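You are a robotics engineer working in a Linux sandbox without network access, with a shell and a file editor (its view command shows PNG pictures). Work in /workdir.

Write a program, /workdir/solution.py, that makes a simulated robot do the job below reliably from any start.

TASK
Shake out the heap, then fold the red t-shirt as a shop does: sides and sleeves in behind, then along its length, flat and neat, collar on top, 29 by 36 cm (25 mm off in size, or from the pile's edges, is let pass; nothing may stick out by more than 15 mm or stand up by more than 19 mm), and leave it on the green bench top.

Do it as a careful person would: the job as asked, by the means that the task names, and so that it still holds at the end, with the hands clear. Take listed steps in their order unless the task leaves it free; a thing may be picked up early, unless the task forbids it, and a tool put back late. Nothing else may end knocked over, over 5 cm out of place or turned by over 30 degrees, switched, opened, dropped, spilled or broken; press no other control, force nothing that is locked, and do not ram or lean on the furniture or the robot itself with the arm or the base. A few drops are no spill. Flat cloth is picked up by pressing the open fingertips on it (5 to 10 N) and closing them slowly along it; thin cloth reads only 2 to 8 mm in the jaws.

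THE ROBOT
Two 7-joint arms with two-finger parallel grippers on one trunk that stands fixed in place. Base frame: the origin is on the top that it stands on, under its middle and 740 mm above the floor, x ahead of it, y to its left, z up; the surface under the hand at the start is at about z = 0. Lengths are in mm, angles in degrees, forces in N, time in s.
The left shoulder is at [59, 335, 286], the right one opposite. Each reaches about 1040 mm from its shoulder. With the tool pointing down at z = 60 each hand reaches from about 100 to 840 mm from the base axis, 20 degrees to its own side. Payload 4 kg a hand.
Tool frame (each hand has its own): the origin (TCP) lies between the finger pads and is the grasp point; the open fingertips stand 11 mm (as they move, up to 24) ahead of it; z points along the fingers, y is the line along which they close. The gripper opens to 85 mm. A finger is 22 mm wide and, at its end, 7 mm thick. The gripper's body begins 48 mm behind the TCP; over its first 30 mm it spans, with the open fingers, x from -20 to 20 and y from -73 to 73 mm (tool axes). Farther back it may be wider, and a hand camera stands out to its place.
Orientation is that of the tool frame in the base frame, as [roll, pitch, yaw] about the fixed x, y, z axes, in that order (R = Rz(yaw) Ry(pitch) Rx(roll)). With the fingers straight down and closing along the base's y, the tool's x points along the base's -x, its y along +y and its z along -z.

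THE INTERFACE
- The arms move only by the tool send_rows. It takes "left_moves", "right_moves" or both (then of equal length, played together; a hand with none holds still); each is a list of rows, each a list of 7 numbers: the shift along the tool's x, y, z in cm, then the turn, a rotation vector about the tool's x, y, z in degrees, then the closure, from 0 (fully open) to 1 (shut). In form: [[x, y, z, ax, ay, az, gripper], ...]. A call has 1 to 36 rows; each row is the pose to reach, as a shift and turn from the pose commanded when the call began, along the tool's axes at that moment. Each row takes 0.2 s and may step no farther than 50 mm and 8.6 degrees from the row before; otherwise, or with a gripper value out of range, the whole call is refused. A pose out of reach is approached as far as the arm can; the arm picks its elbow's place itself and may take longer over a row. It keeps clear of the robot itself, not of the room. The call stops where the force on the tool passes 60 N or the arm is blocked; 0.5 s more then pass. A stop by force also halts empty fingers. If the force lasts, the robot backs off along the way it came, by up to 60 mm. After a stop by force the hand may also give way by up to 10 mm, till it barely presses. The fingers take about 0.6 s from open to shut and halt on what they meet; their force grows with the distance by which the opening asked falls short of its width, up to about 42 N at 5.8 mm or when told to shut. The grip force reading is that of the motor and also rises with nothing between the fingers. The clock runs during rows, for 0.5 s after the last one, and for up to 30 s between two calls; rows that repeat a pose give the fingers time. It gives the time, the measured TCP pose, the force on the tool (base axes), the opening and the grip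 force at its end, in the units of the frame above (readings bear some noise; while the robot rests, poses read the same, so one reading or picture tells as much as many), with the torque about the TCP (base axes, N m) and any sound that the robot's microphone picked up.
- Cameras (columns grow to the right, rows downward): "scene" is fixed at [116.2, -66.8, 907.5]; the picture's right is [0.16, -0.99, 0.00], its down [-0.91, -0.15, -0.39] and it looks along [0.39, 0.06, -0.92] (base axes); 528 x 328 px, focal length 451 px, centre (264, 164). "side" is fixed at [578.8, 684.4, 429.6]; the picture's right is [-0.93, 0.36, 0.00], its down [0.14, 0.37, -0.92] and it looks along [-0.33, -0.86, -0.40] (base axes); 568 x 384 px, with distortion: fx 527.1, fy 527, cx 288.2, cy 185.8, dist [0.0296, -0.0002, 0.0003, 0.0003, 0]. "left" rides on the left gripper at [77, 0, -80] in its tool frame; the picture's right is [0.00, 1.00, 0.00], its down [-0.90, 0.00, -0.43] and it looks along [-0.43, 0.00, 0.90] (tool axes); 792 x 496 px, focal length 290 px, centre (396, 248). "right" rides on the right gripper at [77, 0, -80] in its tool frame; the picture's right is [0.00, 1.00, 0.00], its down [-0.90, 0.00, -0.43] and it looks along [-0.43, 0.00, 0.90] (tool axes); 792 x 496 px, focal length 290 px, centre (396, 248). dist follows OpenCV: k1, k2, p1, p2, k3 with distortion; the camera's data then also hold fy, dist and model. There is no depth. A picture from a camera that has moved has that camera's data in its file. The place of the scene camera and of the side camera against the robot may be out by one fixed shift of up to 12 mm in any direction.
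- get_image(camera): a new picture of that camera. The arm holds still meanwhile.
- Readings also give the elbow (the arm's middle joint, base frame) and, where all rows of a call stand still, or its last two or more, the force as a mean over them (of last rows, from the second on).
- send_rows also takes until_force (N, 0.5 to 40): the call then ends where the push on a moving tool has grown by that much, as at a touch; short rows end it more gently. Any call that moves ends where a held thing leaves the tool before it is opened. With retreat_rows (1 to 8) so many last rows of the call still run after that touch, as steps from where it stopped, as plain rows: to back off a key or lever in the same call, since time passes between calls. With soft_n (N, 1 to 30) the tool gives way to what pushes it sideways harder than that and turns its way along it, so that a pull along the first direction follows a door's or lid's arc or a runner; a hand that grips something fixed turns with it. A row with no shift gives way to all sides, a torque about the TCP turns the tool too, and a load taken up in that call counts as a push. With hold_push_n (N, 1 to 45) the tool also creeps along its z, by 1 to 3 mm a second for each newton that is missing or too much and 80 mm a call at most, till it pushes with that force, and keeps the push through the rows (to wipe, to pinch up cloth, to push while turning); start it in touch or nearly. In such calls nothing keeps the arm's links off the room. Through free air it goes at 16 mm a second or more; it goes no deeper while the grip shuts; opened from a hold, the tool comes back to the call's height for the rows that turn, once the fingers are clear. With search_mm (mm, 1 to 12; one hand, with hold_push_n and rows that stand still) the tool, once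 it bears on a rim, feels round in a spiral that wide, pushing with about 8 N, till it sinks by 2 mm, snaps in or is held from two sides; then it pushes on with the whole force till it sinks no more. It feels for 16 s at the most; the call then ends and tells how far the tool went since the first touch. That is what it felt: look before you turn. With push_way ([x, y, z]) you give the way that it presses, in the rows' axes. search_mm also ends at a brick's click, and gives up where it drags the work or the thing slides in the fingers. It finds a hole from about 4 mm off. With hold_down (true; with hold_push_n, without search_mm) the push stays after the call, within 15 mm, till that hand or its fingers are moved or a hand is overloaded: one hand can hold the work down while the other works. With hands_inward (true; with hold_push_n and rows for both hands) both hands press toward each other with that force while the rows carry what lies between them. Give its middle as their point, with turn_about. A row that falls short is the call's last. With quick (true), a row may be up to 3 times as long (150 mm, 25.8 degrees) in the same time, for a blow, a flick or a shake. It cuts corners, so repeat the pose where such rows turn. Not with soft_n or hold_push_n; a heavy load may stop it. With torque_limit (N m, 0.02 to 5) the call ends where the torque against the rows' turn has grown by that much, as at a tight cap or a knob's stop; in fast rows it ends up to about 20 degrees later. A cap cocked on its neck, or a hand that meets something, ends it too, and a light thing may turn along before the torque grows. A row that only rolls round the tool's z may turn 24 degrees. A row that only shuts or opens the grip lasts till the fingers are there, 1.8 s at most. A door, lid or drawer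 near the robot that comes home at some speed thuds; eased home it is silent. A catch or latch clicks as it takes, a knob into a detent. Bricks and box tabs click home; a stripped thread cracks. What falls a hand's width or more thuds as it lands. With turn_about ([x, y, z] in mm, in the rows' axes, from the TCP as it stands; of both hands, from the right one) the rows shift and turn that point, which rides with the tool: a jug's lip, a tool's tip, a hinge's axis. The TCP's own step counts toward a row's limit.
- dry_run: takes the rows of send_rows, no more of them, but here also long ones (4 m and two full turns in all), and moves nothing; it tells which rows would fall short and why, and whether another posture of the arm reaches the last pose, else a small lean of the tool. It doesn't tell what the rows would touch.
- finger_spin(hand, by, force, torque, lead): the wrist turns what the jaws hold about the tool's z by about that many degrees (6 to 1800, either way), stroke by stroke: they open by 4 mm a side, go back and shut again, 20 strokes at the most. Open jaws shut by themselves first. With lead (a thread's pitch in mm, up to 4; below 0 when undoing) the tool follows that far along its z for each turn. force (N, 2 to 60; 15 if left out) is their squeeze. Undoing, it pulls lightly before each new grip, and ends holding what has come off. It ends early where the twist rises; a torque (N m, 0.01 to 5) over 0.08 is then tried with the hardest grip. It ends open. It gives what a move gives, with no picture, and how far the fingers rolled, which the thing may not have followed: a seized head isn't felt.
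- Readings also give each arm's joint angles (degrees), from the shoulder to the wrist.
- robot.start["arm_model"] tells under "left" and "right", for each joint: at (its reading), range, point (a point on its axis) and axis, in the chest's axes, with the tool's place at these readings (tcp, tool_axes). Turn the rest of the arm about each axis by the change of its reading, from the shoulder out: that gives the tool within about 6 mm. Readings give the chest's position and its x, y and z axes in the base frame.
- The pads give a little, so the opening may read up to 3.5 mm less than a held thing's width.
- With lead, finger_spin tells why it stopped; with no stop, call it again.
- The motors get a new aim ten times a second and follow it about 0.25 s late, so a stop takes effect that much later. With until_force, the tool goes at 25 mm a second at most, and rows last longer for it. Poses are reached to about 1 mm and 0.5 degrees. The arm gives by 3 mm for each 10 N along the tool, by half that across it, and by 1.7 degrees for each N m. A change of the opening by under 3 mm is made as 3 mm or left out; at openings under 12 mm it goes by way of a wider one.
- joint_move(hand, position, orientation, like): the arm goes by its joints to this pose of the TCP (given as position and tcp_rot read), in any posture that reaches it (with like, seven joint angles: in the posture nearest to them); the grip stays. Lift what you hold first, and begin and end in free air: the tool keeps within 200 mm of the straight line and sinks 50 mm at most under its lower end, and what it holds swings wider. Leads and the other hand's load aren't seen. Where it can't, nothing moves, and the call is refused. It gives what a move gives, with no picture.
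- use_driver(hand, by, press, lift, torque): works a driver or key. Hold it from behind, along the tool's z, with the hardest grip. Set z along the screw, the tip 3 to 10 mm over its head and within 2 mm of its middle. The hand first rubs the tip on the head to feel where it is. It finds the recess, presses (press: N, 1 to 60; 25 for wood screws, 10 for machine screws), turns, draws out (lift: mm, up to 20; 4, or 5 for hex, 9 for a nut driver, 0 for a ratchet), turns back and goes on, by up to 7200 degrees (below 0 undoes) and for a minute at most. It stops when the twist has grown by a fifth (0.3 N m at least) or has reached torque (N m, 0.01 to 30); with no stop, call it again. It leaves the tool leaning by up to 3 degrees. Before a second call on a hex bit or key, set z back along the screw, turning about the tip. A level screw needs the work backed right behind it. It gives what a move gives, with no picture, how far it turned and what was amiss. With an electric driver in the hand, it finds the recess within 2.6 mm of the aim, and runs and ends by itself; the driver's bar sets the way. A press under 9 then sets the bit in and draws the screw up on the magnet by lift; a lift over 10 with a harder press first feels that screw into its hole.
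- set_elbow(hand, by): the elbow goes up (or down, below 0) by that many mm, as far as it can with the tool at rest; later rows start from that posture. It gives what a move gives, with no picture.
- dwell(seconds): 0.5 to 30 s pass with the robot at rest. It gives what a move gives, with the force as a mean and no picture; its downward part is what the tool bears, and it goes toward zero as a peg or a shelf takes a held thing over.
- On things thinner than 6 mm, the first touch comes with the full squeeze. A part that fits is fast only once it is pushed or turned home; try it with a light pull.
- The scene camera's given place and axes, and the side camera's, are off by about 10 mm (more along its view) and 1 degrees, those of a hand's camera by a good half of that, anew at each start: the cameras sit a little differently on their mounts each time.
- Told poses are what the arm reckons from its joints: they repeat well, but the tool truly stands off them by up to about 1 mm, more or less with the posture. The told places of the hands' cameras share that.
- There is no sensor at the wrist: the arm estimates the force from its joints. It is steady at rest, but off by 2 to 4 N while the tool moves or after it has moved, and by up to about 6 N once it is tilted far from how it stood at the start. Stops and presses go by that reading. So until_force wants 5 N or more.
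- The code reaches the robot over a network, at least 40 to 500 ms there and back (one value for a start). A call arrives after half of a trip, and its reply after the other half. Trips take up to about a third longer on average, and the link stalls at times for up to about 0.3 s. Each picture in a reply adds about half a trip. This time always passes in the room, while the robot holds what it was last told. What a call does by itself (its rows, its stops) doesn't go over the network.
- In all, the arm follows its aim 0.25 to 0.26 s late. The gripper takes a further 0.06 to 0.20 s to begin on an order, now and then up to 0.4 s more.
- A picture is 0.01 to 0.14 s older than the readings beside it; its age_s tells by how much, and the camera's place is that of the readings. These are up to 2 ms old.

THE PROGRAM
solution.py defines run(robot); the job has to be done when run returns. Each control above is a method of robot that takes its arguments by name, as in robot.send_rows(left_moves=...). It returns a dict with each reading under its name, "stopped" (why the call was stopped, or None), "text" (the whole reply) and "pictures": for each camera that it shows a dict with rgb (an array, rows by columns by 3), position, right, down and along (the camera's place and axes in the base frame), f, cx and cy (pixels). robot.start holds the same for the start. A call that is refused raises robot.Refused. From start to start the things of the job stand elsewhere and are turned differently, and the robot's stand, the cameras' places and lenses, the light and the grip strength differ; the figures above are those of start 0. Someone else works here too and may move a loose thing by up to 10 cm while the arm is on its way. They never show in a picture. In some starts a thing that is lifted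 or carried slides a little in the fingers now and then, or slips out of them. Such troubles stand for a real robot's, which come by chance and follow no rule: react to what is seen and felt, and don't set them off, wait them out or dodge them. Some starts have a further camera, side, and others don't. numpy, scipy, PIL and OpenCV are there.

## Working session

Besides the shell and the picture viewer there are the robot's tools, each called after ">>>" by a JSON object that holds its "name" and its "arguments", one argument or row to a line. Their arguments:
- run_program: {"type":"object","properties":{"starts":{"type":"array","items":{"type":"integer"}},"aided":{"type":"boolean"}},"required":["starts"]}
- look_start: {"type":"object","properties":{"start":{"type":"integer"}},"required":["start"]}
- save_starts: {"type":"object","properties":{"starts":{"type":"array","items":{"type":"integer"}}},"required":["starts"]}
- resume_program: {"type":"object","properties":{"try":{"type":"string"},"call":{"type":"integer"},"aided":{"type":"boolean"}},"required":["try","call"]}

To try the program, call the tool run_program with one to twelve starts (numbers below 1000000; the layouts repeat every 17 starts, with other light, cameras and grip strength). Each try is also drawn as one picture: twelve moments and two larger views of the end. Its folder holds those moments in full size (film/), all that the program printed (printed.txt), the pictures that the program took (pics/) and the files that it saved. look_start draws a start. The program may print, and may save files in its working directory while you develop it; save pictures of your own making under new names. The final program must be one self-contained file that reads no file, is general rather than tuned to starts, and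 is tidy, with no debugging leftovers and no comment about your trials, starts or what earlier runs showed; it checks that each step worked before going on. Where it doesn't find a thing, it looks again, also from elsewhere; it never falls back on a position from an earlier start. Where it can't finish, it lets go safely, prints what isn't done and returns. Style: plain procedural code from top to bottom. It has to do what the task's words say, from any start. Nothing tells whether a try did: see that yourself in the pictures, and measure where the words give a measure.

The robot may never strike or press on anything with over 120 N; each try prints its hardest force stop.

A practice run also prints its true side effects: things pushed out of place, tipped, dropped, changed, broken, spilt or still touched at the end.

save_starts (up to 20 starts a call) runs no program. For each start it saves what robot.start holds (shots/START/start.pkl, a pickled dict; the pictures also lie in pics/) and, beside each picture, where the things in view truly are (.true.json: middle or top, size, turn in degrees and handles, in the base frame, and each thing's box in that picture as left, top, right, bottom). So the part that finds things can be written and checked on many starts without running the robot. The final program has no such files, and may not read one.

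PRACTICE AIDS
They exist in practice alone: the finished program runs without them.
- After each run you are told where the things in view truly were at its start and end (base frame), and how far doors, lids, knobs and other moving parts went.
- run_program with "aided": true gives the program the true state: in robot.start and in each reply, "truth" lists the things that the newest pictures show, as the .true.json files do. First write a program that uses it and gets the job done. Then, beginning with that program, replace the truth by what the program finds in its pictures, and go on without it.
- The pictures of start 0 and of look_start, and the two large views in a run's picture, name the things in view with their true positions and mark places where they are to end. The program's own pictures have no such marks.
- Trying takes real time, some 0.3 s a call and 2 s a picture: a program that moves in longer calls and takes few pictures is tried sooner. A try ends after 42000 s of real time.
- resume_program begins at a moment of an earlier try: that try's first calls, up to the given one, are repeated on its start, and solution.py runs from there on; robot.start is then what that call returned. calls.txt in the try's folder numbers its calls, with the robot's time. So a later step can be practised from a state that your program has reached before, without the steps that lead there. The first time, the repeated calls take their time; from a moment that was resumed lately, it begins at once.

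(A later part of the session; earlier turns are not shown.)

```bash
cd /workdir; ls; ls dev; cat dev/motion.py
```

```text
dev
loc
pics
runs
shots
solution.py
start0
v
an1.py
base0.py
cloth.py
devlog.py
e2.py
e3.py
heaps
jit.py
kin.py
kmock.py
m0.py
mock.py
motion.py
t1.py
import numpy as np
import cv2
from scipy.spatial.transform import Rotation as Rot

HANDS = ("left", "right")
OTHER = {"left": "right", "right": "left"}
UPPER_ARM, FOREARM, HAND = 420.8, 314.3, 309.5
# Balls that cover a gripper, its camera and the wrist: tool x, y, z and radius.
HAND_BALLS = np.array([[0, 0, 8, 14], [0, 45, -60, 28], [0, -45, -60, 28], [0, 0, -100, 44], [80, 0, -82, 22],
                       [-45, 0, -110, 24], [55, 24, -155, 26], [55, -24, -155, 26], [0, 0, -170, 46],
                       [0, 0, -240, 52], [0, 0, -310, 56]], float)
ARM_RADII = np.r_[HAND_BALLS[:, 3], 50, 50, 50, 58, 52, 52, 52]
W = {}


class Trouble(Exception):
    """A step did not work out."""


def unit(v):
    return np.asarray(v, float) / max(np.linalg.norm(v), 1e-9)


def heading(v):
    return np.degrees(np.arctan2(v[1], v[0]))


def direction(angle):
    return np.array([np.cos(np.radians(angle)), np.sin(np.radians(angle))])


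def wrap(angle):
    return (angle + 180) % 360 - 180


def at(xy, z):
    return np.array([xy[0], xy[1], z], float)


# ---------------------------------------------------------------- arms

def load_arms(start):
    W["arm"], W["shoulder"] = {}, {}
    chest = np.array(start["chest position"], float)
    for hand in HANDS:
        m = start["arm_model"][hand]
        axes = np.array([unit(a) for a in m["axis"]])
        skew = np.array([np.cross(np.eye(3), a) for a in axes])
        points = np.array(m["point"]) + chest
        W["arm"][hand] = dict(at=np.array(m["at"]), limit=np.array(m["range"]).T, axes=axes, skew=skew, points=points,
                              tcp=m["tcp"] + chest, tool=Rot.from_matrix(np.array(m["tool_axes"]).T).as_matrix())
        W["shoulder"][hand] = points[0, :2]


def forward(hand, q):
    """Tool place and axes, and the joints' places and axes, for a stack of postures."""
    m = W["arm"][hand]
    a = np.radians(q - m["at"])[..., None, None]
    turns = np.eye(3) + np.sin(a) * m["skew"] + (1 - np.cos(a)) * (m["skew"] @ m["skew"])
    links = np.diff(np.vstack([m["points"], m["tcp"]]), axis=0)
    for j in range(1, 7):
        turns[:, j] = turns[:, j - 1] @ turns[:, j]
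    ends = m["points"][0] + np.cumsum((turns @ links[..., None])[..., 0], axis=1)
    joints = np.concatenate([np.broadcast_to(m["points"][0], (len(q), 1, 3)), ends[:, :6]], axis=1)
    return ends[:, 6], turns[:, 6] @ m["tool"], joints, (turns @ m["axes"][..., None])[..., 0]


def follow(hand, q, places, turns):
    """Postures that the arm takes along several paths, the balls that cover it, and how far it falls short."""
    low, high = W["arm"][hand]["limit"]
    q = np.tile(np.asarray(q, float), (len(places), 1))
    p, r, joints, axes = forward(hand, q)
    postures, balls, short = [], [], []
    for k in range(places.shape[1]):
        for step in range(3):
            d = turns[:, k] @ r.transpose(0, 2, 1)
            error = np.c_[(places[:, k] - p) / 300, (d - d.transpose(0, 2, 1))[:, [2, 0, 1], [1, 2, 0]] / 2]
            if step == 2:
                break
            jac = np.concatenate([np.cross(axes, p[:, None] - joints) / 300, axes], axis=2)
            jac = jac * ((q > low) & (q < high) | (step == 0))[..., None]
            dq = jac @ np.linalg.solve(jac.transpose(0, 2, 1) @ jac + 1e-3 * np.eye(6), error[..., None])
            q = np.clip(q + np.clip(np.degrees(dq[..., 0]), -25, 25), low, high)
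            p, r, joints, axes = forward(hand, q)
        postures.append(q)
        balls.append(cover(p, r, joints))
        short.append(300 * np.linalg.norm(error, axis=1))
    return np.stack(postures, 1), np.stack(balls, 1), np.stack(short, 1)


def cover(p, r, joints):
    shoulder, elbow, wrist = joints[:, 1:2], joints[:, 3:4], joints[:, 5:6]
    return np.concatenate([p[:, None] + HAND_BALLS[:, :3] @ r.transpose(0, 2, 1),
                           wrist + (elbow - wrist) * np.array([.25, .5, .75, 1])[:, None],
                           elbow + (shoulder - elbow) * np.array([.25, .5, .75])[:, None]], axis=1)


def tilt_for(hand, places):
    """The least tilt away from the shoulder (a rotation vector in degrees) that leaves the arm at ease."""
    out = places[:, :2] - W["shoulder"][hand]
    reach = np.linalg.norm(out, axis=1)[:, None]
    tilts = np.arange(-30, 120, 1.0)
    a = reach - HAND * np.sin(np.radians(tilts))
    b = places[:, 2:] + HAND * np.cos(np.radians(tilts)) - 286
    span = np.hypot(a, b)
    bend = np.arccos(np.clip((span ** 2 - UPPER_ARM ** 2 - FOREARM ** 2) / (2 * UPPER_ARM * FOREARM), -1, 1))
    lift = np.arctan2(a, b) - np.arctan2(FOREARM * np.sin(bend), UPPER_ARM + FOREARM * np.cos(bend))
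    wrist = 180 - tilts - np.degrees(lift + bend)
    strain = (np.maximum(span - 700, 0) / 3) ** 2 + (np.maximum(285 - span, 0) / 3) ** 2 \
        + np.maximum(wrist - 100, 0) ** 2 + np.maximum(12 - wrist, 0) ** 2 + (np.maximum(90 - a, 0) / 10) ** 2
    cost = strain + 2 * np.abs(tilts)
    weight = np.exp(cost.min(1, keepdims=True) - cost)
    tilt = (weight * tilts).sum(1) / weight.sum(1)
    return np.c_[out[:, 1], -out[:, 0]] / reach * tilt[:, None]


def turns_for(hand, states):
    """Tool orientations for rows of states (x, y, z, yaw, opening, lean about x, lean about y)."""
    lean = np.c_[tilt_for(hand, states[:, :3]) + states[:, 5:7], np.zeros(len(states))]
    upright = Rot.from_euler("xz", np.c_[np.full(len(states), 180), states[:, 3]], degrees=True)
    return Rot.from_rotvec(lean, degrees=True) * upright


def sync(hand):
    """Take the hand's state from its readings."""
    r = W["reply"]
    p = np.array(r[hand + "_position"], float)
    turn = Rot.from_euler("xyz", r[hand + "_tcp_rot"], degrees=True)
    z = turn.apply([0, 0, 1])
    lean = unit(np.cross([0, 0, -1], z)) * np.degrees(np.arccos(np.clip(-z[2], -1, 1)))
    yaw = heading((Rot.from_rotvec(-lean, degrees=True) * turn).apply([1, 0, 0]))
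    roll = r[hand + "_joint angles"][6] * np.sign(W["arm"][hand]["axes"][0, 2]) * ROLL_SIGN[hand]
    near = heading(p[:2] - W["shoulder"][hand]) + roll
    opening = W["state"][hand][4] if hand in W["state"] else min(r[hand + "_gripper_width"], 85)
    W["state"][hand] = np.r_[p, near + wrap(yaw - near), opening, lean[:2] - tilt_for(hand, p[None])[0]]


ROLL_SIGN = {"left": 1, "right": -1}


def pose(place=None, yaw=None, opening=None, lean=None):
    """A hand's goal; what is left out stays as it is. Yaw is the way in which its camera stands out."""
    goal = np.full(7, np.nan)
    for part, value in ((slice(0, 3), place), (3, yaw), (4, opening), (slice(5, 7), lean)):
        if value is not None:
            goal[part] = value
    return goal


def trace(ways, begin=None, quick=False):
    """Row by row states of both hands through waypoints: dicts of goals by hand, maybe with speed and rows."""
    now = dict(begin or W["state"])
    rows = {hand: [] for hand in HANDS}
    fine = np.linspace(0, 1, 13)
    for way in ways:
        goal = {hand: np.where(np.isnan(way[hand]), now[hand], way[hand]) if hand in way else now[hand]
                for hand in HANDS}
        need = np.full(12, way.get("rows", 1) / 12)
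        for hand in HANDS:
            if hand in way:
                states = now[hand] + fine[:, None] * (goal[hand] - now[hand])
                turns = turns_for(hand, states)
                angle = np.degrees((turns[:-1].inv() * turns[1:]).magnitude())
                length = np.linalg.norm(goal[hand][:3] - now[hand][:3]) / 12
                need = np.maximum(need, np.maximum(angle / (20 if quick else 7.6), length / way.get("speed", 230) * 5))
        clock = np.r_[0, np.cumsum(need)]
        count = int(np.ceil(clock[-1] - 0.02))
        shares = np.interp(np.arange(1, count + 1) * clock[-1] / count, clock, fine)
        for hand in HANDS:
            rows[hand].append(now[hand] + shares[:, None] * (goal[hand] - now[hand]))
        now = goal
    return {hand: np.vstack(rows[hand]) for hand in HANDS}


def room_gaps(balls):
    """Least clearance between an arm and the walls, the things beyond the bench's end and the robot's post."""
    bench = W["bench"]
    u, v, z = balls[..., :2] @ bench["along"], balls[..., :2] @ bench["back"], balls[..., 2]
    gaps = np.minimum(bench["wall"] - v, u - bench["right"])
    gaps = np.minimum(gaps, np.hypot(np.maximum(bench["left"] + 80 - u, 0), np.maximum(z - 100, 0)))
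    gaps = np.minimum(gaps, np.hypot(np.maximum(bench["left"] + 200 - u, 0), np.maximum(z - 350, 0)))
    post = np.hypot(balls[..., 0] + 0.2 * np.maximum(z - 90, 0), balls[..., 1]) - np.where(z < 150, 65, 25)
    return (np.minimum(gaps, post) - ARM_RADII).min(-1)


def rehearse(traces):
    """For each trace, how badly (in mm) it would fall short, pass a joint's end or come too near to something."""
    length = max(len(t["left"]) for t in traces)
    risk, body = np.zeros(len(traces)), {}
    for hand in HANDS:
        states = np.stack([np.vstack([t[hand]] + [t[hand][-1:]] * (length - len(t[hand]))) for t in traces])
        if (states == W["state"][hand]).all():
            states = states[:, :1]
        turns = turns_for(hand, states.reshape(-1, 7)).as_matrix().reshape(len(traces), -1, 3, 3)
        q, body[hand], short = follow(hand, W["reply"][hand + "_joint angles"], states[..., :3], turns)
        low, high = W["arm"][hand]["limit"]
        risk += np.maximum(short - 4, 0).max(1) + np.maximum(4 - np.minimum(q - low, high - q), 0).max((1, 2))
        risk += np.maximum(12 - room_gaps(body[hand]), 0).max(1)
    apart = np.linalg.norm(body["left"][:, :, :, None] - body["right"][:, :, None], axis=-1)
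    return risk + np.maximum(12 - (apart - ARM_RADII[:, None] - ARM_RADII).min((1, 2, 3)), 0)


def play(rows, **options):
    """Send a trace. Returns why it was stopped, if it was."""
    hands = [hand for hand in HANDS if (rows[hand] != W["state"][hand]).any()] or ["left"]
    for first in range(0, len(rows["left"]), 36):
        call = {}
        for hand in hands:
            states = rows[hand][first:first + 36]
            old = W["state"][hand]
            back = turns_for(hand, old[None])[0].inv()
            call[hand + "_moves"] = np.c_[back.apply(states[:, :3] - old[:3]) / 10,
                                          (back * turns_for(hand, states)).as_rotvec(degrees=True),
                                          np.clip(1 - states[:, 4] / 85, 0, 1)].tolist()
        reply = W["reply"] = W["robot"].send_rows(**call, **options)
        missed = 0
        for hand in hands:
            W["state"][hand] = rows[hand][first:first + 36][-1].copy()
            miss = np.linalg.norm(W["state"][hand][:3] - reply[hand + "_position"])
            missed = max(missed, miss)
            if miss > 6 or reply["stopped"] or "hold_push_n" in options:
                sync(hand)
        report(call, options, missed)
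        if reply["stopped"] or missed > 25:
            return reply["stopped"] or "the arm fell short"
    return None
```

```bash
cd /workdir; cat dev/devlog.py dev/e3.py dev/kin.py
```

```text
import time


def log(*a):
    with open("log.txt", "a") as f:
        print(*a, file=f)


def truth(r=None):
    t = [t for t in (r or W["reply"]).get("truth", []) if "shirt" in t["name"]]
    if t:
        W["truth"] = t[0]
    return W.get("truth")


def report(call, options, missed):
    import sys
    r = W["reply"]
    f = sys._getframe(2)
    while f.f_code.co_name in ("move", "play"):
        f = f.f_back
    log(f"#{f.f_code.co_name}:{f.f_lineno} rows {len(list(call.values())[0])} clock {r['clock']} dt {r['clock'] - W.get('c0', 0):.1f} real {time.time() - W.get('t0', time.time()):.0f} miss {missed:.0f} {options or ''} {r['stopped'] or ''}")
    W["c0"], W["t0"] = r["clock"], time.time()
    I = lambda a: np.round(a).astype(int).tolist()
    for k in call:
        h = k[:-6]
        log("   ", h[0], r[h + "_position"], "F", r[h + "_force"], "w", r[h + "_gripper_width"], "q", I(r[h + "_joint angles"]))
    t = truth()
    if t:
        log("    T", I(t["own_corners"]), I(t["neck"]), t["lies_open"], t["top_z"])


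def tip(w):
    return 11 + 53 * (np.cos(np.arcsin((w / 2 - 5.1) / 57)) - 0.755)


def move(*ways, must=True, **options):
    rows = trace(ways, quick=options.get("quick", False))
    risk = rehearse([rows])[0]
    if risk > 0:
        log("risk", round(risk))
    if risk > 25:
        raise Trouble("risk")
    stop = play(rows, **options)
    if stop and must:
        raise Trouble(stop)


def look(*cs):
    for c in cs:
        if c in W["robot"].start["pictures"]:
            truth(W["robot"].get_image(camera=c))


def az(h, p):
    return heading(np.array(p[:2]) - W["shoulder"][h])


def corners():
    return np.array(truth()["own_corners"])


def pinch(h, i, inward):
    V = W["V"]
    for attempt in range(3):
        c = corners()[i]
        d = unit(inward - c[:2])
        w = V["w"] if attempt == 0 else 70
        p = c[:2] + d * (V["in"] + 10 * attempt)
        y = heading(d) + (90 if V["along"] else 0)
        now = W["state"][h]
        opts = [[{h: pose(at(p, max(110, min(now[2], 200))), az(h, p) + wrap(y + k - az(h, p)), w, (0, 0))}, {h: pose(at(p, tip(w) + 18))},
                 {h: pose(at(p, tip(w) + V["dz"] - attempt)), "rows": 2}] for k in (0, 180, 90, -90)]
        T = [trace(o) for o in opts]
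        risk = rehearse(T)
        k = int(np.argmin(risk * 10 + [len(t[h]) for t in T] + np.array([0, 0, 30, 30])))
        log("pinch", h, i, "attempt", attempt, "opt", k, risk.round(), p.round())
        move(*opts[k])
        look(h)
        if V["push"]:
            move({h: pose(), "rows": 2}, {h: pose(opening=0), "rows": V["n"]}, hold_push_n=V["push"] + 2 * attempt)
            move({h: pose(at(p, 90)), "rows": 3})
        else:
            move(*[{h: pose(at(p + [0.2 * (j % 2), 0], tip(x) + V["dz"] - attempt), None, x)} for j, x in enumerate(np.linspace(w, 0, V["n"] + 1)[1:])],
                 {h: pose(at(p, tip(0) + V["dz"] - attempt + .3)), "rows": 2}, {h: pose(at(p, 90)), "rows": 3})
        look(h)
        if W["reply"][h + "_gripper_width"] > 1.0:
            return
        move({h: pose(opening=70), "rows": 2})
    raise Trouble("pinch")


def pair(x, z, w, y0):
    return {g: pose([x, y0 + s * w / 2, z]) for g, s in (("left", 1), ("right", -1))}


def stretch(x, z, w, y0):
    move({g: pose([x, y0 + s * w / 2, z], -s * 50) for g, s in (("left", 1), ("right", -1))})
    f = lambda: W["reply"]["right_force"][1] - W["reply"]["left_force"][1]
    move({**pair(x, z, w + 30, y0), "rows": 1})
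    f0 = f()
    w += 30
    for _ in range(9):
        w += 35
        move(pair(x, z, w, y0))
        log("STRETCH", w, round(f() - f0, 1), np.linalg.norm(corners()[W["idx"]["left"]] - corners()[W["idx"]["right"]]).round())
        if min(W["reply"][g + "_gripper_width"] for g in HANDS) < 1:
            raise Trouble("lost")
        if f() - f0 > 7:
            break
    return w - 30


def run(robot):
    W.update(robot=robot, reply=robot.start, state={})
    load_arms(robot.start)
    b = [t for t in robot.start["truth"] if "bench" in t["name"]][0]
    u, v, c = direction(b["yaw"]), direction(b["yaw"] - 90), np.array(b["top"][:2])
    W["bench"] = dict(along=u, back=v, wall=c @ v + 390, left=c @ u + 639, right=c @ u - 639)
    key = int(robot.start["left_position"][0] + .5)
    W["V"] = V = {513: dict(w=60, dz=0, push=0, n=6, shake=1, last="hem", along=0),
                  427: dict(w=60, dz=2, push=7, n=5, shake=0, last="sleeve", along=0),
                  431: dict(w=50, dz=2, push=7, n=3, shake=1, last="sleeve", along=1),
                  520: dict(w=40, dz=0, push=0, n=3, shake=0, last="hem", along=0),
                  430: dict(w=45, dz=-1, push=0, n=5, shake=1, last="sleeve", along=1),
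                  428: dict(w=80, dz=0, push=0, n=6, shake=0, last="hem", along=1)}[key]
    V["in"] = 25 if V["along"] else 32
    log(V)
    try:
        work(robot, V)
    except (Trouble, robot.Refused) as e:
        log("ABORT", repr(e))
        look("scene", "side", "left", "right")


def work(robot, V):
    for h in HANDS:
        sync(h)
    y0 = max(-30, W["bench"]["right"] + 740)
    t = truth()
    c = np.array(t["centre"])
    park = {"left": [380, y0 + 330, 330], "right": [380, y0 - 330, 330]}
    move({"left": pose([c[0] - 30, c[1], 300], az("left", c), 64, (0, 0)), "right": pose(park["right"], az("right", park["right"]) + 30, 64, (0, 0))})
    for h in HANDS:
        W["reply"] = robot.set_elbow(hand=h, by=100)
        log(h, W["reply"][h + "_joint angles"])
    h, o = "left", "right"
    z = t["top_z"] - 45
    move({h: pose(at(c, 200))}, {h: pose(at(c, z))}, {h: pose(at(c, z - 4), None, 0), "rows": 2}, {h: pose(at(c, z - 3)), "rows": 2}, {h: pose(at(c, 300))})
    idx = W["idx"] = {}
    for k in range(2):
        sg = 1 if h == "left" else -1
        P = np.array([430, y0 + sg * 20, (620, 930)[k]])
        move({h: pose(P, az(h, P)), o: pose(park[o], None, 70)})
        if V["shake"]:
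            move(*[{h: pose(P + [0, 0, d]), "speed": 600} for d in (-110, 0, -110, 0)], {h: pose(P), "rows": 2}, quick=True)
        look("side", o)
        i = int(corners()[:, 2].argmin())
        z = corners()[i, 2]
        log("lowest", i, z)
        Q = P + [0, 0, -z - 10]
        Q2 = Q + [0, sg * 260, -150]
        Q2[2] = max(Q2[2], 150)
        move({h: pose(Q)}, {h: pose(Q2)})
        look("side", o)
        pinch(o, i, Q2[:2])
        idx[o] = i
        if k == 0:
            A, B = [430, y0 - sg * 150, 450], [430, y0 + sg * 150, 400]
            move({o: pose(A), h: pose(B)}, {h: pose(opening=70), "rows": 2}, {h: pose(park[h]), o: pose([430, y0 - sg * 80, 650])})
            h, o = o, h
    w = stretch(400, 540, 640, y0)
    look("scene", "side", "left", "right")
    move(pair(260, 470, w, y0), pair(330, 300, w, y0), pair(600, 40, w, y0))
    want = (0, 1) if V["last"] == "hem" else (2, 3)
    keep = [g for g in HANDS if idx[g] in want]
    if len(keep) != 1:
        raise Trouble("no diagonal")
    keep = keep[0]
    free = OTHER[keep]
    j = [a for a in want if a != idx[keep]][0]
    sg = 1 if free == "left" else -1
    cur = W["state"][free][:3]
    T = [400, y0 + sg * 100, 480]
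    move({free: pose(cur + [0, 0, 5], None, 50), "rows": 2}, {free: pose(cur + [0, 0, 120], None, 70)}, {free: pose(T, az(free, T))})
    look("scene", "side", free)
    pinch(free, j, np.array(truth()["centre"][:2]))
    idx[free] = j
    w = stretch(420, 720, 300 if V["last"] == "hem" else 540, y0)
    if V["shake"]:
        move(*[{**pair(420, 720 + d, w, y0), "speed": 600} for d in (-110, 0, -110, 0)], {**pair(420, 720, w, y0), "rows": 2}, quick=True)
    look("scene", "side", "left", "right")
    low = corners()[:, 2].min()
    move(pair(240, 740, w, y0), pair(240, min(740, 720 - low - 30), w, y0), pair(630, 200, w, y0), pair(630, 35, w, y0))
    P = {g: W["state"][g][:3] for g in HANDS}
    T = {"left": [400, y0 + 170, 520], "right": [400, y0 - 170, 520]}
    move({**{g: pose(P[g] + [0, 0, 5], None, 50) for g in HANDS}, "rows": 2}, {g: pose(P[g] + [0, 0, 130], None, 85) for g in HANDS},
         {g: pose(T[g], 0) for g in HANDS})
    look("scene", "side", "left", "right")
    for _ in range(3):
        W["reply"] = robot.dwell(seconds=1)
        report({"left_moves": []}, {}, 0)
    n = np.array(truth()["neck"])
    move({"right": pose([380, y0 - 380, 450])}, {"left": pose([min(n[0] + 30, 600), n[1], 230], 180 if False else az("left", n))})
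    look("left")
import numpy as np,pickle
from scipy.spatial.transform import Rotation as Rot
def rotm(ax,a):
    K=np.array([[0,-ax[2],ax[1]],[ax[2],0,-ax[0]],[-ax[1],ax[0],0]])
    return np.eye(3)+np.sin(a)*K+(1-np.cos(a))*K@K
def fk(m,q,chest=(0,0,286)):
    R=np.eye(3);t=np.zeros(3);P=[];A=[]
    for i in range(7):
        ax=np.array(m['axis'][i]);ax=ax/np.linalg.norm(ax);p=np.array(m['point'][i])
        P.append(R@p+t+chest);A.append(R@ax)
        Ri=rotm(ax,np.radians(q[i]-m['at'][i]))
        t=t+R@(p-Ri@p);R=R@Ri
    return R@np.array(m['tcp'])+t+chest,R@np.array(m['tool_axes']).T,np.array(P),np.array(A)
def jac(p,P,A):
    return np.vstack([np.cross(A,p-P).T/300,A.T])
def ik(m,q,p,R,it=30):
    q=np.array(q,float);lo,hi=np.array(m['range']).T
    for _ in range(it):
        pc,Rc,P,A=fk(m,q)
        e=np.r_[(p-pc)/300,Rot.from_matrix(R@Rc.T).as_rotvec()]
        if np.linalg.norm(e)<1e-3:break
        J=jac(pc,P,A);free=np.ones(7)
        for _ in range(3):
            Jf=J*free
            dq=np.degrees(Jf.T@np.linalg.solve(Jf@Jf.T+1e-3*np.eye(6),e))
            dq*=min(1,15/np.abs(dq).max())
            bad=((q+dq<lo)|(q+dq>hi))&(free>0)
            if not bad.any():break
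            free[bad]=0
        q=np.clip(q+dq,lo,hi)
    return q,np.linalg.norm(e)*300
if __name__=='__main__':
    M=pickle.load(open('shots/0/start.pkl','rb'))['arm_model']
    np.set_printoptions(precision=1,suppress=True)
    for i in range(17):
        d=pickle.load(open(f'shots/{i}/start.pkl','rb'))
        o=[]
        for h in('left','right'):
            q=np.array(d[h+'_joint angles']);p,R,P,A=fk(M[h],q)
            s,e,w=P[1],P[3],P[5];n=(w-s)/np.linalg.norm(w-s);up=np.array([0,0,1.])-n*n[2];up/=np.linalg.norm(up)
            sw=np.degrees(np.arctan2((e-s)@np.cross(up,n),(e-s)@up))
            o.append(f"{q} sw {sw:.0f} err {np.linalg.norm(p-d[h+'_position']):.1f}")
        print(i,*o)
    print(ik(M['left'],M['left']['at'],np.array([427.3, 258.8, 199.6]),np.diag([-1.,1,-1])))
```

```bash
cd /workdir; cat dev/mock.py
```

```text
import sys,os,pickle,json,time,importlib.util,numpy as np,cv2
sys.path.insert(0,'/workdir/dev')
from kin import *
import cloth as CL
from cloth import f4,draw,soup
HB=np.array([[0,45,-60,28],[0,-45,-60,28],[0,0,-100,44],[80,0,-82,22],[-45,0,-110,24],[55,24,-155,26],[55,-24,-155,26],[0,0,-170,46],[0,0,-240,50],[0,0,-310,54]],float)
def tipz(w):return 11+53*(np.cos(np.arcsin((w/2-5.1)/57))-.755)
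BT=np.array([[0,1,3],[0,3,2],[4,5,7],[4,7,6],[0,1,5],[0,5,4],[2,3,7],[2,7,6],[0,2,6],[0,6,4],[1,3,7],[1,7,5]])
BV=np.array([[a,b,c] for a in(-1,1) for b in(-1,1) for c in(-1,1)])
def box(c,h):return (c+BV*h)[BT]
def tube(a,b,r,n=10):
    a,b=np.array(a,float),np.array(b,float);d=(b-a)/np.linalg.norm(b-a);u=np.cross(d,[.3,.5,.81]);u/=np.linalg.norm(u);v=np.cross(d,u);t=np.linspace(0,2*np.pi,n+1);o=r*(np.outer(np.cos(t),u)+np.outer(np.sin(t),v));T=[]
    m=max(1,int(np.linalg.norm(b-a)/70));L=np.linspace(a,b,m+1)
    for i in range(n):
        for p,q in zip(L,L[1:]):T+=[[p+o[i],p+o[i+1],q+o[i]],[q+o[i],q+o[i+1],p+o[i+1]]]
        T+=[[a,a+o[i],a+o[i+1]],[b,b+o[i],b+o[i+1]]]
    return np.array(T)
def heap(seed):
    f=f'/workdir/dev/heaps/{seed}.npy'
    if not os.path.exists(f):
        os.makedirs('/workdir/dev/heaps',exist_ok=True);c=CL.Cloth();rng=np.random.default_rng(seed)
        if seed%2:c.x[:,0]*=-1;c.x[:,2]=10-c.x[:,2]
        i=np.argsort(np.linalg.norm(c.P[:,:2]-c.P[rng.integers(c.n),:2],axis=1))[:2];a=c.x[i,:3].copy();m=a.mean(0)
        for k in range(170):c.step(i,a+(np.array([0,0,900])-m)*min(1,(k+1)/130))
        c.pl=f4(np.array([[0,0,1.]]+[[np.cos(t),np.sin(t),0] for t in np.arange(8)*np.pi/4]))
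        for k in range(200):
            c.pd=np.float32([c.h/2]+[-max(120,330-4*k)]*8);c.step(i,a-m+[50*np.cos(k*.09),50*np.sin(k*.13),900-k*3.9])
        c.pl=c.pl[:1].copy();c.pd=c.pd[:1].copy()
        for k in range(60):c.step()
        np.save(f,c.x)
    return np.load(f)
class Robot:
    class Refused(Exception):pass
    def __init__(s,n,seed=0,aided=True,state=None,**ck):
        d=pickle.load(open(f'/workdir/shots/{n}/start.pkl','rb'));s.M=d['arm_model'];s.clock=0;s.aided=aided;s.rng=rng=np.random.default_rng(seed*100+n)
        tr=json.load(open(f'/workdir/shots/{n}/pics/000_scene.true.json'))['things'];s.b=b=tr[0];a=np.radians(b['yaw'])
        s.u=np.array([np.cos(a),np.sin(a),0]);s.v=np.array([np.sin(a),-np.cos(a),0]);s.wall=s.v@b['top']+390;s.end=s.u@b['top']+639
        s.c=c=CL.Cloth(**ck);x=heap(seed)[:,:3];x=Rot.from_euler('z',rng.uniform(0,6.3)).apply(x-x.mean(0)*[1,1,0])+np.array(tr[1]['centre'])*[1,1,0];x-=s.v*max(0,(x@s.v).max()-s.wall+5);c.x=f4(x)
        if state is not None:c.x=f4(state(s))
        c.pl=f4(np.array([[0,0,1],-s.v]));c.pd=np.float32([c.h/2,-s.wall+2])
        s.q={h:np.array(d[h+'_joint angles']) for h in('left','right')};s.cmd={h:fk(s.M[h],s.q[h])[:2] for h in s.q};s.w={h:85. for h in s.q};s.g={h:85. for h in s.q};s.held={h:None for h in s.q};s.w0=dict(s.w)
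        s.cams={k:v for k,v in d['pictures'].items() if k in('scene','side')};s.err={k:(rng.normal(0,3 if k in s.q else 7,3),Rot.from_rotvec(rng.normal(0,.3 if k in s.q else .6,3),degrees=True).as_matrix()) for k in d['pictures']}
        s.still=99;s.awake=0;s.film=[];s.ev=[];s.cpu=None;s.comp=0;s.lastsp=None;s.slip=0;s.layers=1;s.sticky=None
        s.fixed=np.array([[60,y,z,48] for y in(330,-330) for z in range(0,300,30)]+[[0,0,z,48] for z in(0,30,60,90)]+[[-.2*(z-90),0,z,22] for z in range(110,900,25)],float)
        s.start={**s.rep(),'arm_model':s.M,'chest position':[0,0,286.],'pictures':{k:s.pic(k) for k in d['pictures']}};s.cpu=time.process_time()
    def truth(s):
        c=s.c;x=c.x[:,:3].astype(float);m=np.zeros((400,400),np.uint8)
        for t in ((x[:,:2]-x[:,:2].mean(0))/4+200)[c.T].astype(np.int32):cv2.fillConvexPoly(m,t,1)
        A=c.P[c.T[c.side>0],:2];u,v=A[:,1]-A[:,0],A[:,2]-A[:,0];A=np.abs(u[:,0]*v[:,1]-u[:,1]*v[:,0]).sum()/2
        return [s.b,dict(name='red t-shirt',centre=x.mean(0).round().tolist(),own_corners=x[c.corners].round().tolist(),neck=x[c.neck].round().tolist(),top_z=round(x[:,2].max()),lies_open=round(m.sum()*16/A,2))]
    def rep(s,stopped=None):
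        r={'stopped':stopped,'clock':round(s.clock,1),'pictures':{},'text':''}
        if s.aided:r['truth']=s.truth()
        F=s.forces()
        for h in s.q:
            p,Rm,P,A=fk(s.M[h],s.q[h]);r[h+'_position']=np.round(p,1).tolist();r[h+'_tcp_rot']=Rot.from_matrix(Rm).as_euler('xyz',degrees=True).round(1).tolist();r[h+'_force']=(F[h]+s.rng.normal(0,1.5,3)).round(1).tolist()
            r[h+'_gripper_width']=round(max(s.w[h],4.3 if s.held[h] else 0),1);r[h+'_joint angles']=s.q[h].round(1).tolist();r[h+'_elbow']=P[3].tolist()
        s.cpu=time.process_time();return r
    def forces(s):
        F={h:np.zeros(3) for h in s.q}
        if all(s.held.values()):
            i,j=s.held['left'][0],s.held['right'][0];c=s.c;d=c.x[i,None,:3]-c.x[j,:3];L=np.linalg.norm(d,axis=2);e=(L-np.linalg.norm(c.P[i,None,:2]-c.P[j,:2],axis=2)*1.01).max()
            f=max(0,e)*.5*d.mean((0,1))/L.mean();F={'left':-f,'right':f}
        for h in s.q:
            p,Rm,_,_=fk(s.M[h],s.q[h]);F[h][2]+=max(0,3-(p+Rm[:,2]*tipz(s.w[h]))[2])*3.3
        return F
    def balls(s,h):
        p,Rm,P,A=fk(s.M[h],s.q[h]);B=[np.c_[p+HB[:,:3]@Rm.T,HB[:,3]]]
        for a,b in((P[5],P[3]),(P[3],P[1])):B.append(np.c_[np.linspace(a,b,7)[1:],[48]*6])
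        return np.vstack(B),p,Rm
    def tick(s,T=.1):
        "advance 0.1 s to the present q"
        c=s.c;n=int(round(T/.02));B={h:s.balls(h) for h in s.q};pin=[];goal=[]
        for h in s.q:
            _,p,Rm=B[h];w=s.w[h];s.w[h]+=np.clip(s.g[h]-w,-140*T,140*T);loc=(c.x[:,:3]-p)@Rm
            if s.held[h] and s.w[h]>w and s.w[h]>9:s.held[h]=None
            if s.w[h]<w and w>8 and not s.held[h]:
                tz=tipz(w);k=(np.abs(loc[:,0])<14)&(np.abs(loc[:,1])<w/2+3)&(loc[:,2]<tz+(1 if p[2]>45 else 4))&(loc[:,2]>tz-40)
                if k.any():
                    i=np.nonzero(k)[0];s.held[h]=(i,loc[i].copy(),w,p[2]<45);s.ev.append(f'{s.clock:.1f} {h} holds {len(i)} at {c.P[i].mean(0).round().tolist()} spread {np.ptp(c.P[i,:2],axis=0).round().tolist()}')
            if s.held[h] and s.slip and s.w[h]<1 and p[2]>80 and s.rng.random()<s.slip*T:s.held[h]=None;s.ev.append(f'{s.clock:.1f} {h} SLIP')
            if s.held[h]:
                i,l,w0,flat=s.held[h];k=max(s.w[h],9)/w0;l2=l*[1,k,1];l2[:,2]+=tipz(s.w[h])-tipz(w0)
                if flat:l2[:,2]-=np.maximum(w0/2+3-np.abs(l[:,1]),0)*np.sqrt(max(0,1-k*k))*.9
                pin+=list(i);goal+=list(p+l2@Rm.T)
        sp=np.vstack([B['left'][0],B['right'][0],s.fixed]);old=s.lastsp if s.lastsp is not None else sp;s.lastsp=sp;s.clock+=T
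        for h in s.q:
            b=B[h][0];gap=min((s.wall-b[:,:3]@s.v-b[:,3]).min(),(b[:,:3]@s.u-b[:,3]-s.end+1278).min(),(b[:,2]-b[:,3]).min())
            if gap<0 and not(s.ev and 'HIT' in s.ev[-1]):s.ev.append(f'{s.clock:.1f} {h} HIT room {gap:.0f}')
        a,b=B['left'][0],B['right'][0];gap=(np.linalg.norm(a[:,None,:3]-b[:,:3],axis=2)-a[:,3:]-b[:,3]).min()
        if gap<0 and not(s.ev and 'HIT' in s.ev[-1]):s.ev.append(f'{s.clock:.1f} HIT arms {gap:.0f}')
        nearby=min(np.linalg.norm(c.x[::5,:3]-B[h][1],axis=1).min() for h in s.q)<70
        if pin or nearby:s.still=min(s.still,0)
        if s.still<.8:
            s.awake+=T;pin=np.array(pin,int);a=c.x[pin,:3].copy();x0=c.x.copy();sv=f4((sp-old)[:,:3]/T)
            for k in range(n):c.step(pin,a+(np.array(goal).reshape(-1,3)-a)*(k+1)/n,f4(old[:,:3]+(sp-old)[:,:3]*k/n),sv,np.float32(sp[:,3]-6))
            s.still=s.still+T if np.abs(c.x-x0).max()<3 else 0
    def enter(s):
        t=time.process_time()-s.cpu;s.comp+=t
        for k in range(int(np.ceil(min(t,3)/.1))):s.tick()
    def snap(s):
        cam=dict(position=np.array([380,0,2600.])+s.u*(s.end-640)*.5,right=-s.u,down=-s.v,along=np.array([0,0,-1.]),f=640,cx=160,cy=100);cam['position']=s.u*(s.end-500)+s.v*(s.wall-370)+[0,0,2600]
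        im=s.render(cam,(320,220),True,thin=True);cv2.putText(im,f'{s.clock:.0f}',(2,12),0,.45,(255,255,255));s.film.append(im)
    def send_rows(s,left_moves=None,right_moves=None,quick=False,hold_push_n=None,until_force=None,**k):
        s.enter();mv={h:np.array(m) for h,m in(('left',left_moves),('right',right_moves)) if m is not None};n=len(list(mv.values())[0]);c0=dict(s.cmd);stop=None
        for h,m in mv.items():
            z=np.vstack([np.zeros(7),m]);R=Rot.from_rotvec(z[:,3:6],degrees=True);k=3 if quick else 1;da=np.degrees((R[:-1].inv()*R[1:]).magnitude()).max();dp=np.linalg.norm(np.diff(z[:,:3],axis=0),axis=1).max()
            if n>36 or len(m)!=n or dp>5*k or da>8.6*k or m[:,6].min()<0 or m[:,6].max()>1:raise s.Refused(f'row too long {dp} {da}')
        for i in range(n):
            q1={};dq=0
            for h,m in mv.items():
                p=c0[h][0]+c0[h][1]@m[i,:3]*10;R=c0[h][1]@Rot.from_rotvec(m[i,3:6],degrees=True).as_matrix();s.g[h]=85*(1-m[i,6])
                if hold_push_n:p[2]=1-R[2,2]*tipz(s.g[h])
                q1[h],e=ik(s.M[h],s.q[h],p,R,8);s.cmd[h]=(p,R) if e<3 else fk(s.M[h],q1[h])[:2];dq=max(dq,np.abs(q1[h]-s.q[h]).max())
                if e>5 and not(s.ev and 'SHORT' in s.ev[-1]):s.ev.append(f'{s.clock:.1f} {h} SHORT {e:.0f} {q1[h].round()}')
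            k=max(2,int(np.ceil(dq/7.5)));q0=dict(s.q)
            for j in range(k):
                for h in q1:s.q[h]=q0[h]+(q1[h]-q0[h])*(j+1)/k
                s.tick()
            f=max(np.linalg.norm(x) for x in s.forces().values())
            if f>60 or(until_force and f>until_force):stop='force';break
        for j in range(6):s.tick()
        s.snap();return s.rep(stop)
    def dwell(s,seconds):
        s.enter()
        for j in range(int(seconds*10)):s.tick()
        return s.rep()
    def set_elbow(s,hand,by):
        s.enter();m=s.M[hand];q=s.q[hand];p,R,P,A=fk(m,q);z0=P[3,2];sg=np.sign(by)
        for it in range(150):
            _,_,P,A=fk(m,q);nv=np.linalg.svd(jac(p,P,A))[2][-1];z=[fk(m,q+nv*d)[2][3,2] for d in(1.5,-1.5)];k=int(np.argmax(np.array(z)*sg))
            if (z[k]-P[3,2])*sg<=0 or (P[3,2]-z0)*sg>=abs(by):break
            q,_=ik(m,q+nv*(1.5,-1.5)[k],p,R)
        s.q[hand]=q
        for j in range(16):s.tick()
        return s.rep()
    def render(s,cam,size,tint=False,thin=False):
        W,H=size;X,Y=np.meshgrid((np.arange(W,dtype=np.float32)-cam['cx'])/cam['f'],(np.arange(H,dtype=np.float32)-cam['cy'])/cam['f']);o=cam['position']
        comp=lambda a:X*np.float32(cam['right']@a)+Y*np.float32(cam['down']@a)+np.float32(cam['along']@a)
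        du,dv,dz=comp(s.u),comp(s.v),comp(np.array([0,0,1.]));t=np.where(dz<-1e-4,-o[2]/np.minimum(dz,-1e-4),1e5);tw=np.where(dv>1e-4,(s.wall-o@s.v)/np.maximum(dv,1e-4),1e5);tt=np.minimum(t,tw)
        U,Vv,Z=o@s.u+du*tt,o@s.v+dv*tt,o[2]+dz*tt;lab=np.where(tw<t,np.where(Z<240,1,2),np.where((Vv<s.wall-780)|(U<s.end-1278)|(tt>9e4),3,np.where(U>s.end,4,0)))
        img=np.float32([[72,102,72,0],[66,32,10,0],[112,108,80,0],[80,72,55,0],[100,48,22,0]])[lab];zb=(1/tt).astype(np.float32)
        if not thin:
            if not hasattr(s,'tex'):s.tex=sum(cv2.resize(s.rng.normal(0,a,(n,n)).astype(np.float32),(700,700),interpolation=cv2.INTER_CUBIC) for n,a in((15,.05),(40,.035),(100,.025),(250,.012)))
            img*=(1+cv2.remap(s.tex,np.float32(U/3+350),np.float32(Vv/3+350),1,borderMode=cv2.BORDER_REFLECT))[...,None]
        draw(cam,*soup(s.c,tint),img,zb);parts=[(tube([0,0,0],[0,0,90],48),120),(tube([0,0,90],[-160,0,900],16),70),(tube(s.u*(s.end-1140)+s.v*(s.wall-263),s.u*(s.end-1140)+s.v*(s.wall-263)+[0,0,60],105),[50,68,105])]
        for h in s.q:
            p,Rm,P,A=fk(s.M[h],s.q[h]);w=s.w[h];tz=tipz(w);k=.3 if thin else 1
            parts+=[(tube(P[0]*[1,1,0],P[1]+[0,0,40],46),170),(tube(P[1],P[3],46*k),170),(tube(P[3],P[5],44*k),170),(tube(P[5],p-Rm[:,2]*142,42*k),170)]
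            G=[tube([0,0,-142],[0,0,-66],30*k)]+[box(np.array([0,g*(w/2+4),tz-19]),[11,4,19]) for g in(1,-1)]+[tube([0,g*(w/2+10),tz-38],[0,g*(w/4+42),-62],12) for g in(1,-1)]
            if np.linalg.norm(p-o)>130:G+=[box(np.array([80,0,-85]),[14,14,14]),box(np.array([50,0,-155]),[28*k,45*k,12])]
            parts.append((np.vstack(G)@Rm.T+p,35))
        for T,col in parts:
            n=np.cross(T[:,1]-T[:,0],T[:,2]-T[:,0]);sh=.6+.4*np.abs(n@[.3,.25,.92])/(np.linalg.norm(n,axis=1)+1e-9);draw(cam,T.reshape(-1,3),np.repeat(sh[:,None]*np.ones(3)*col,3,0),np.arange(T.size//3).reshape(-1,3),img,zb)
        if not thin:img=cv2.GaussianBlur(img,(0,0),.8)+s.rng.normal(0,2,(H,W,1)).astype(np.float32)
        return np.ascontiguousarray(img[...,:3].clip(0,255).astype(np.uint8))
    def pic(s,k):
        if k in s.q:
            p,R,_,_=fk(s.M[k],s.q[k]);cam=dict(position=p+R@[77,0,-80],right=R@[0,1.,0],down=R@[-.9021,0,-.4315],along=R@[-.4315,0,.9021],f=289.5,cx=396.,cy=248.);size=(792,496)
        else:cam={a:b for a,b in s.cams[k].items() if a not in('rgb','dist')};R=np.eye(3);size=s.cams[k]['rgb'].shape[1::-1]
        d,E=s.err[k];E=R@E@R.T;true={**cam,'position':cam['position']+R@d,**{a:E@cam[a] for a in('right','down','along')}}
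        return {**cam,'age_s':.05,'rgb':s.render(true,size)}
    def get_image(s,camera):
        s.enter();s.tick();r={'stopped':None,'pictures':{camera:s.pic(camera)}}
        if s.aided:r['truth']=s.truth()
        s.cpu=time.process_time();return r
    def savefilm(s,f,cols=5,last=40):
        F=s.film[-last:];F=F+[F[0]*0]*(-len(F)%cols);cv2.imwrite(f,np.vstack([np.hstack(F[i:i+cols]) for i in range(0,len(F),cols)])[:,:,::-1])
def load(f):
    sp=importlib.util.spec_from_file_location('sol',f);m=importlib.util.module_from_spec(sp);sp.loader.exec_module(m);return m
if __name__=='__main__':
    m=load(os.path.abspath(sys.argv[1]));n,seed=int(sys.argv[2]),int(sys.argv[3]);d=f'/workdir/loc/{n}_{seed}';os.makedirs(d,exist_ok=True);os.chdir(d);os.system('rm -f *')
    r=Robot(n,seed);t0=time.time()
    try:m.run(r)
    finally:
        r.savefilm('film.png');print(*r.ev,sep='\n');print('clock',round(r.clock),'awake',round(r.awake),'compute',round(r.comp,1),'real',round(time.time()-t0))
```

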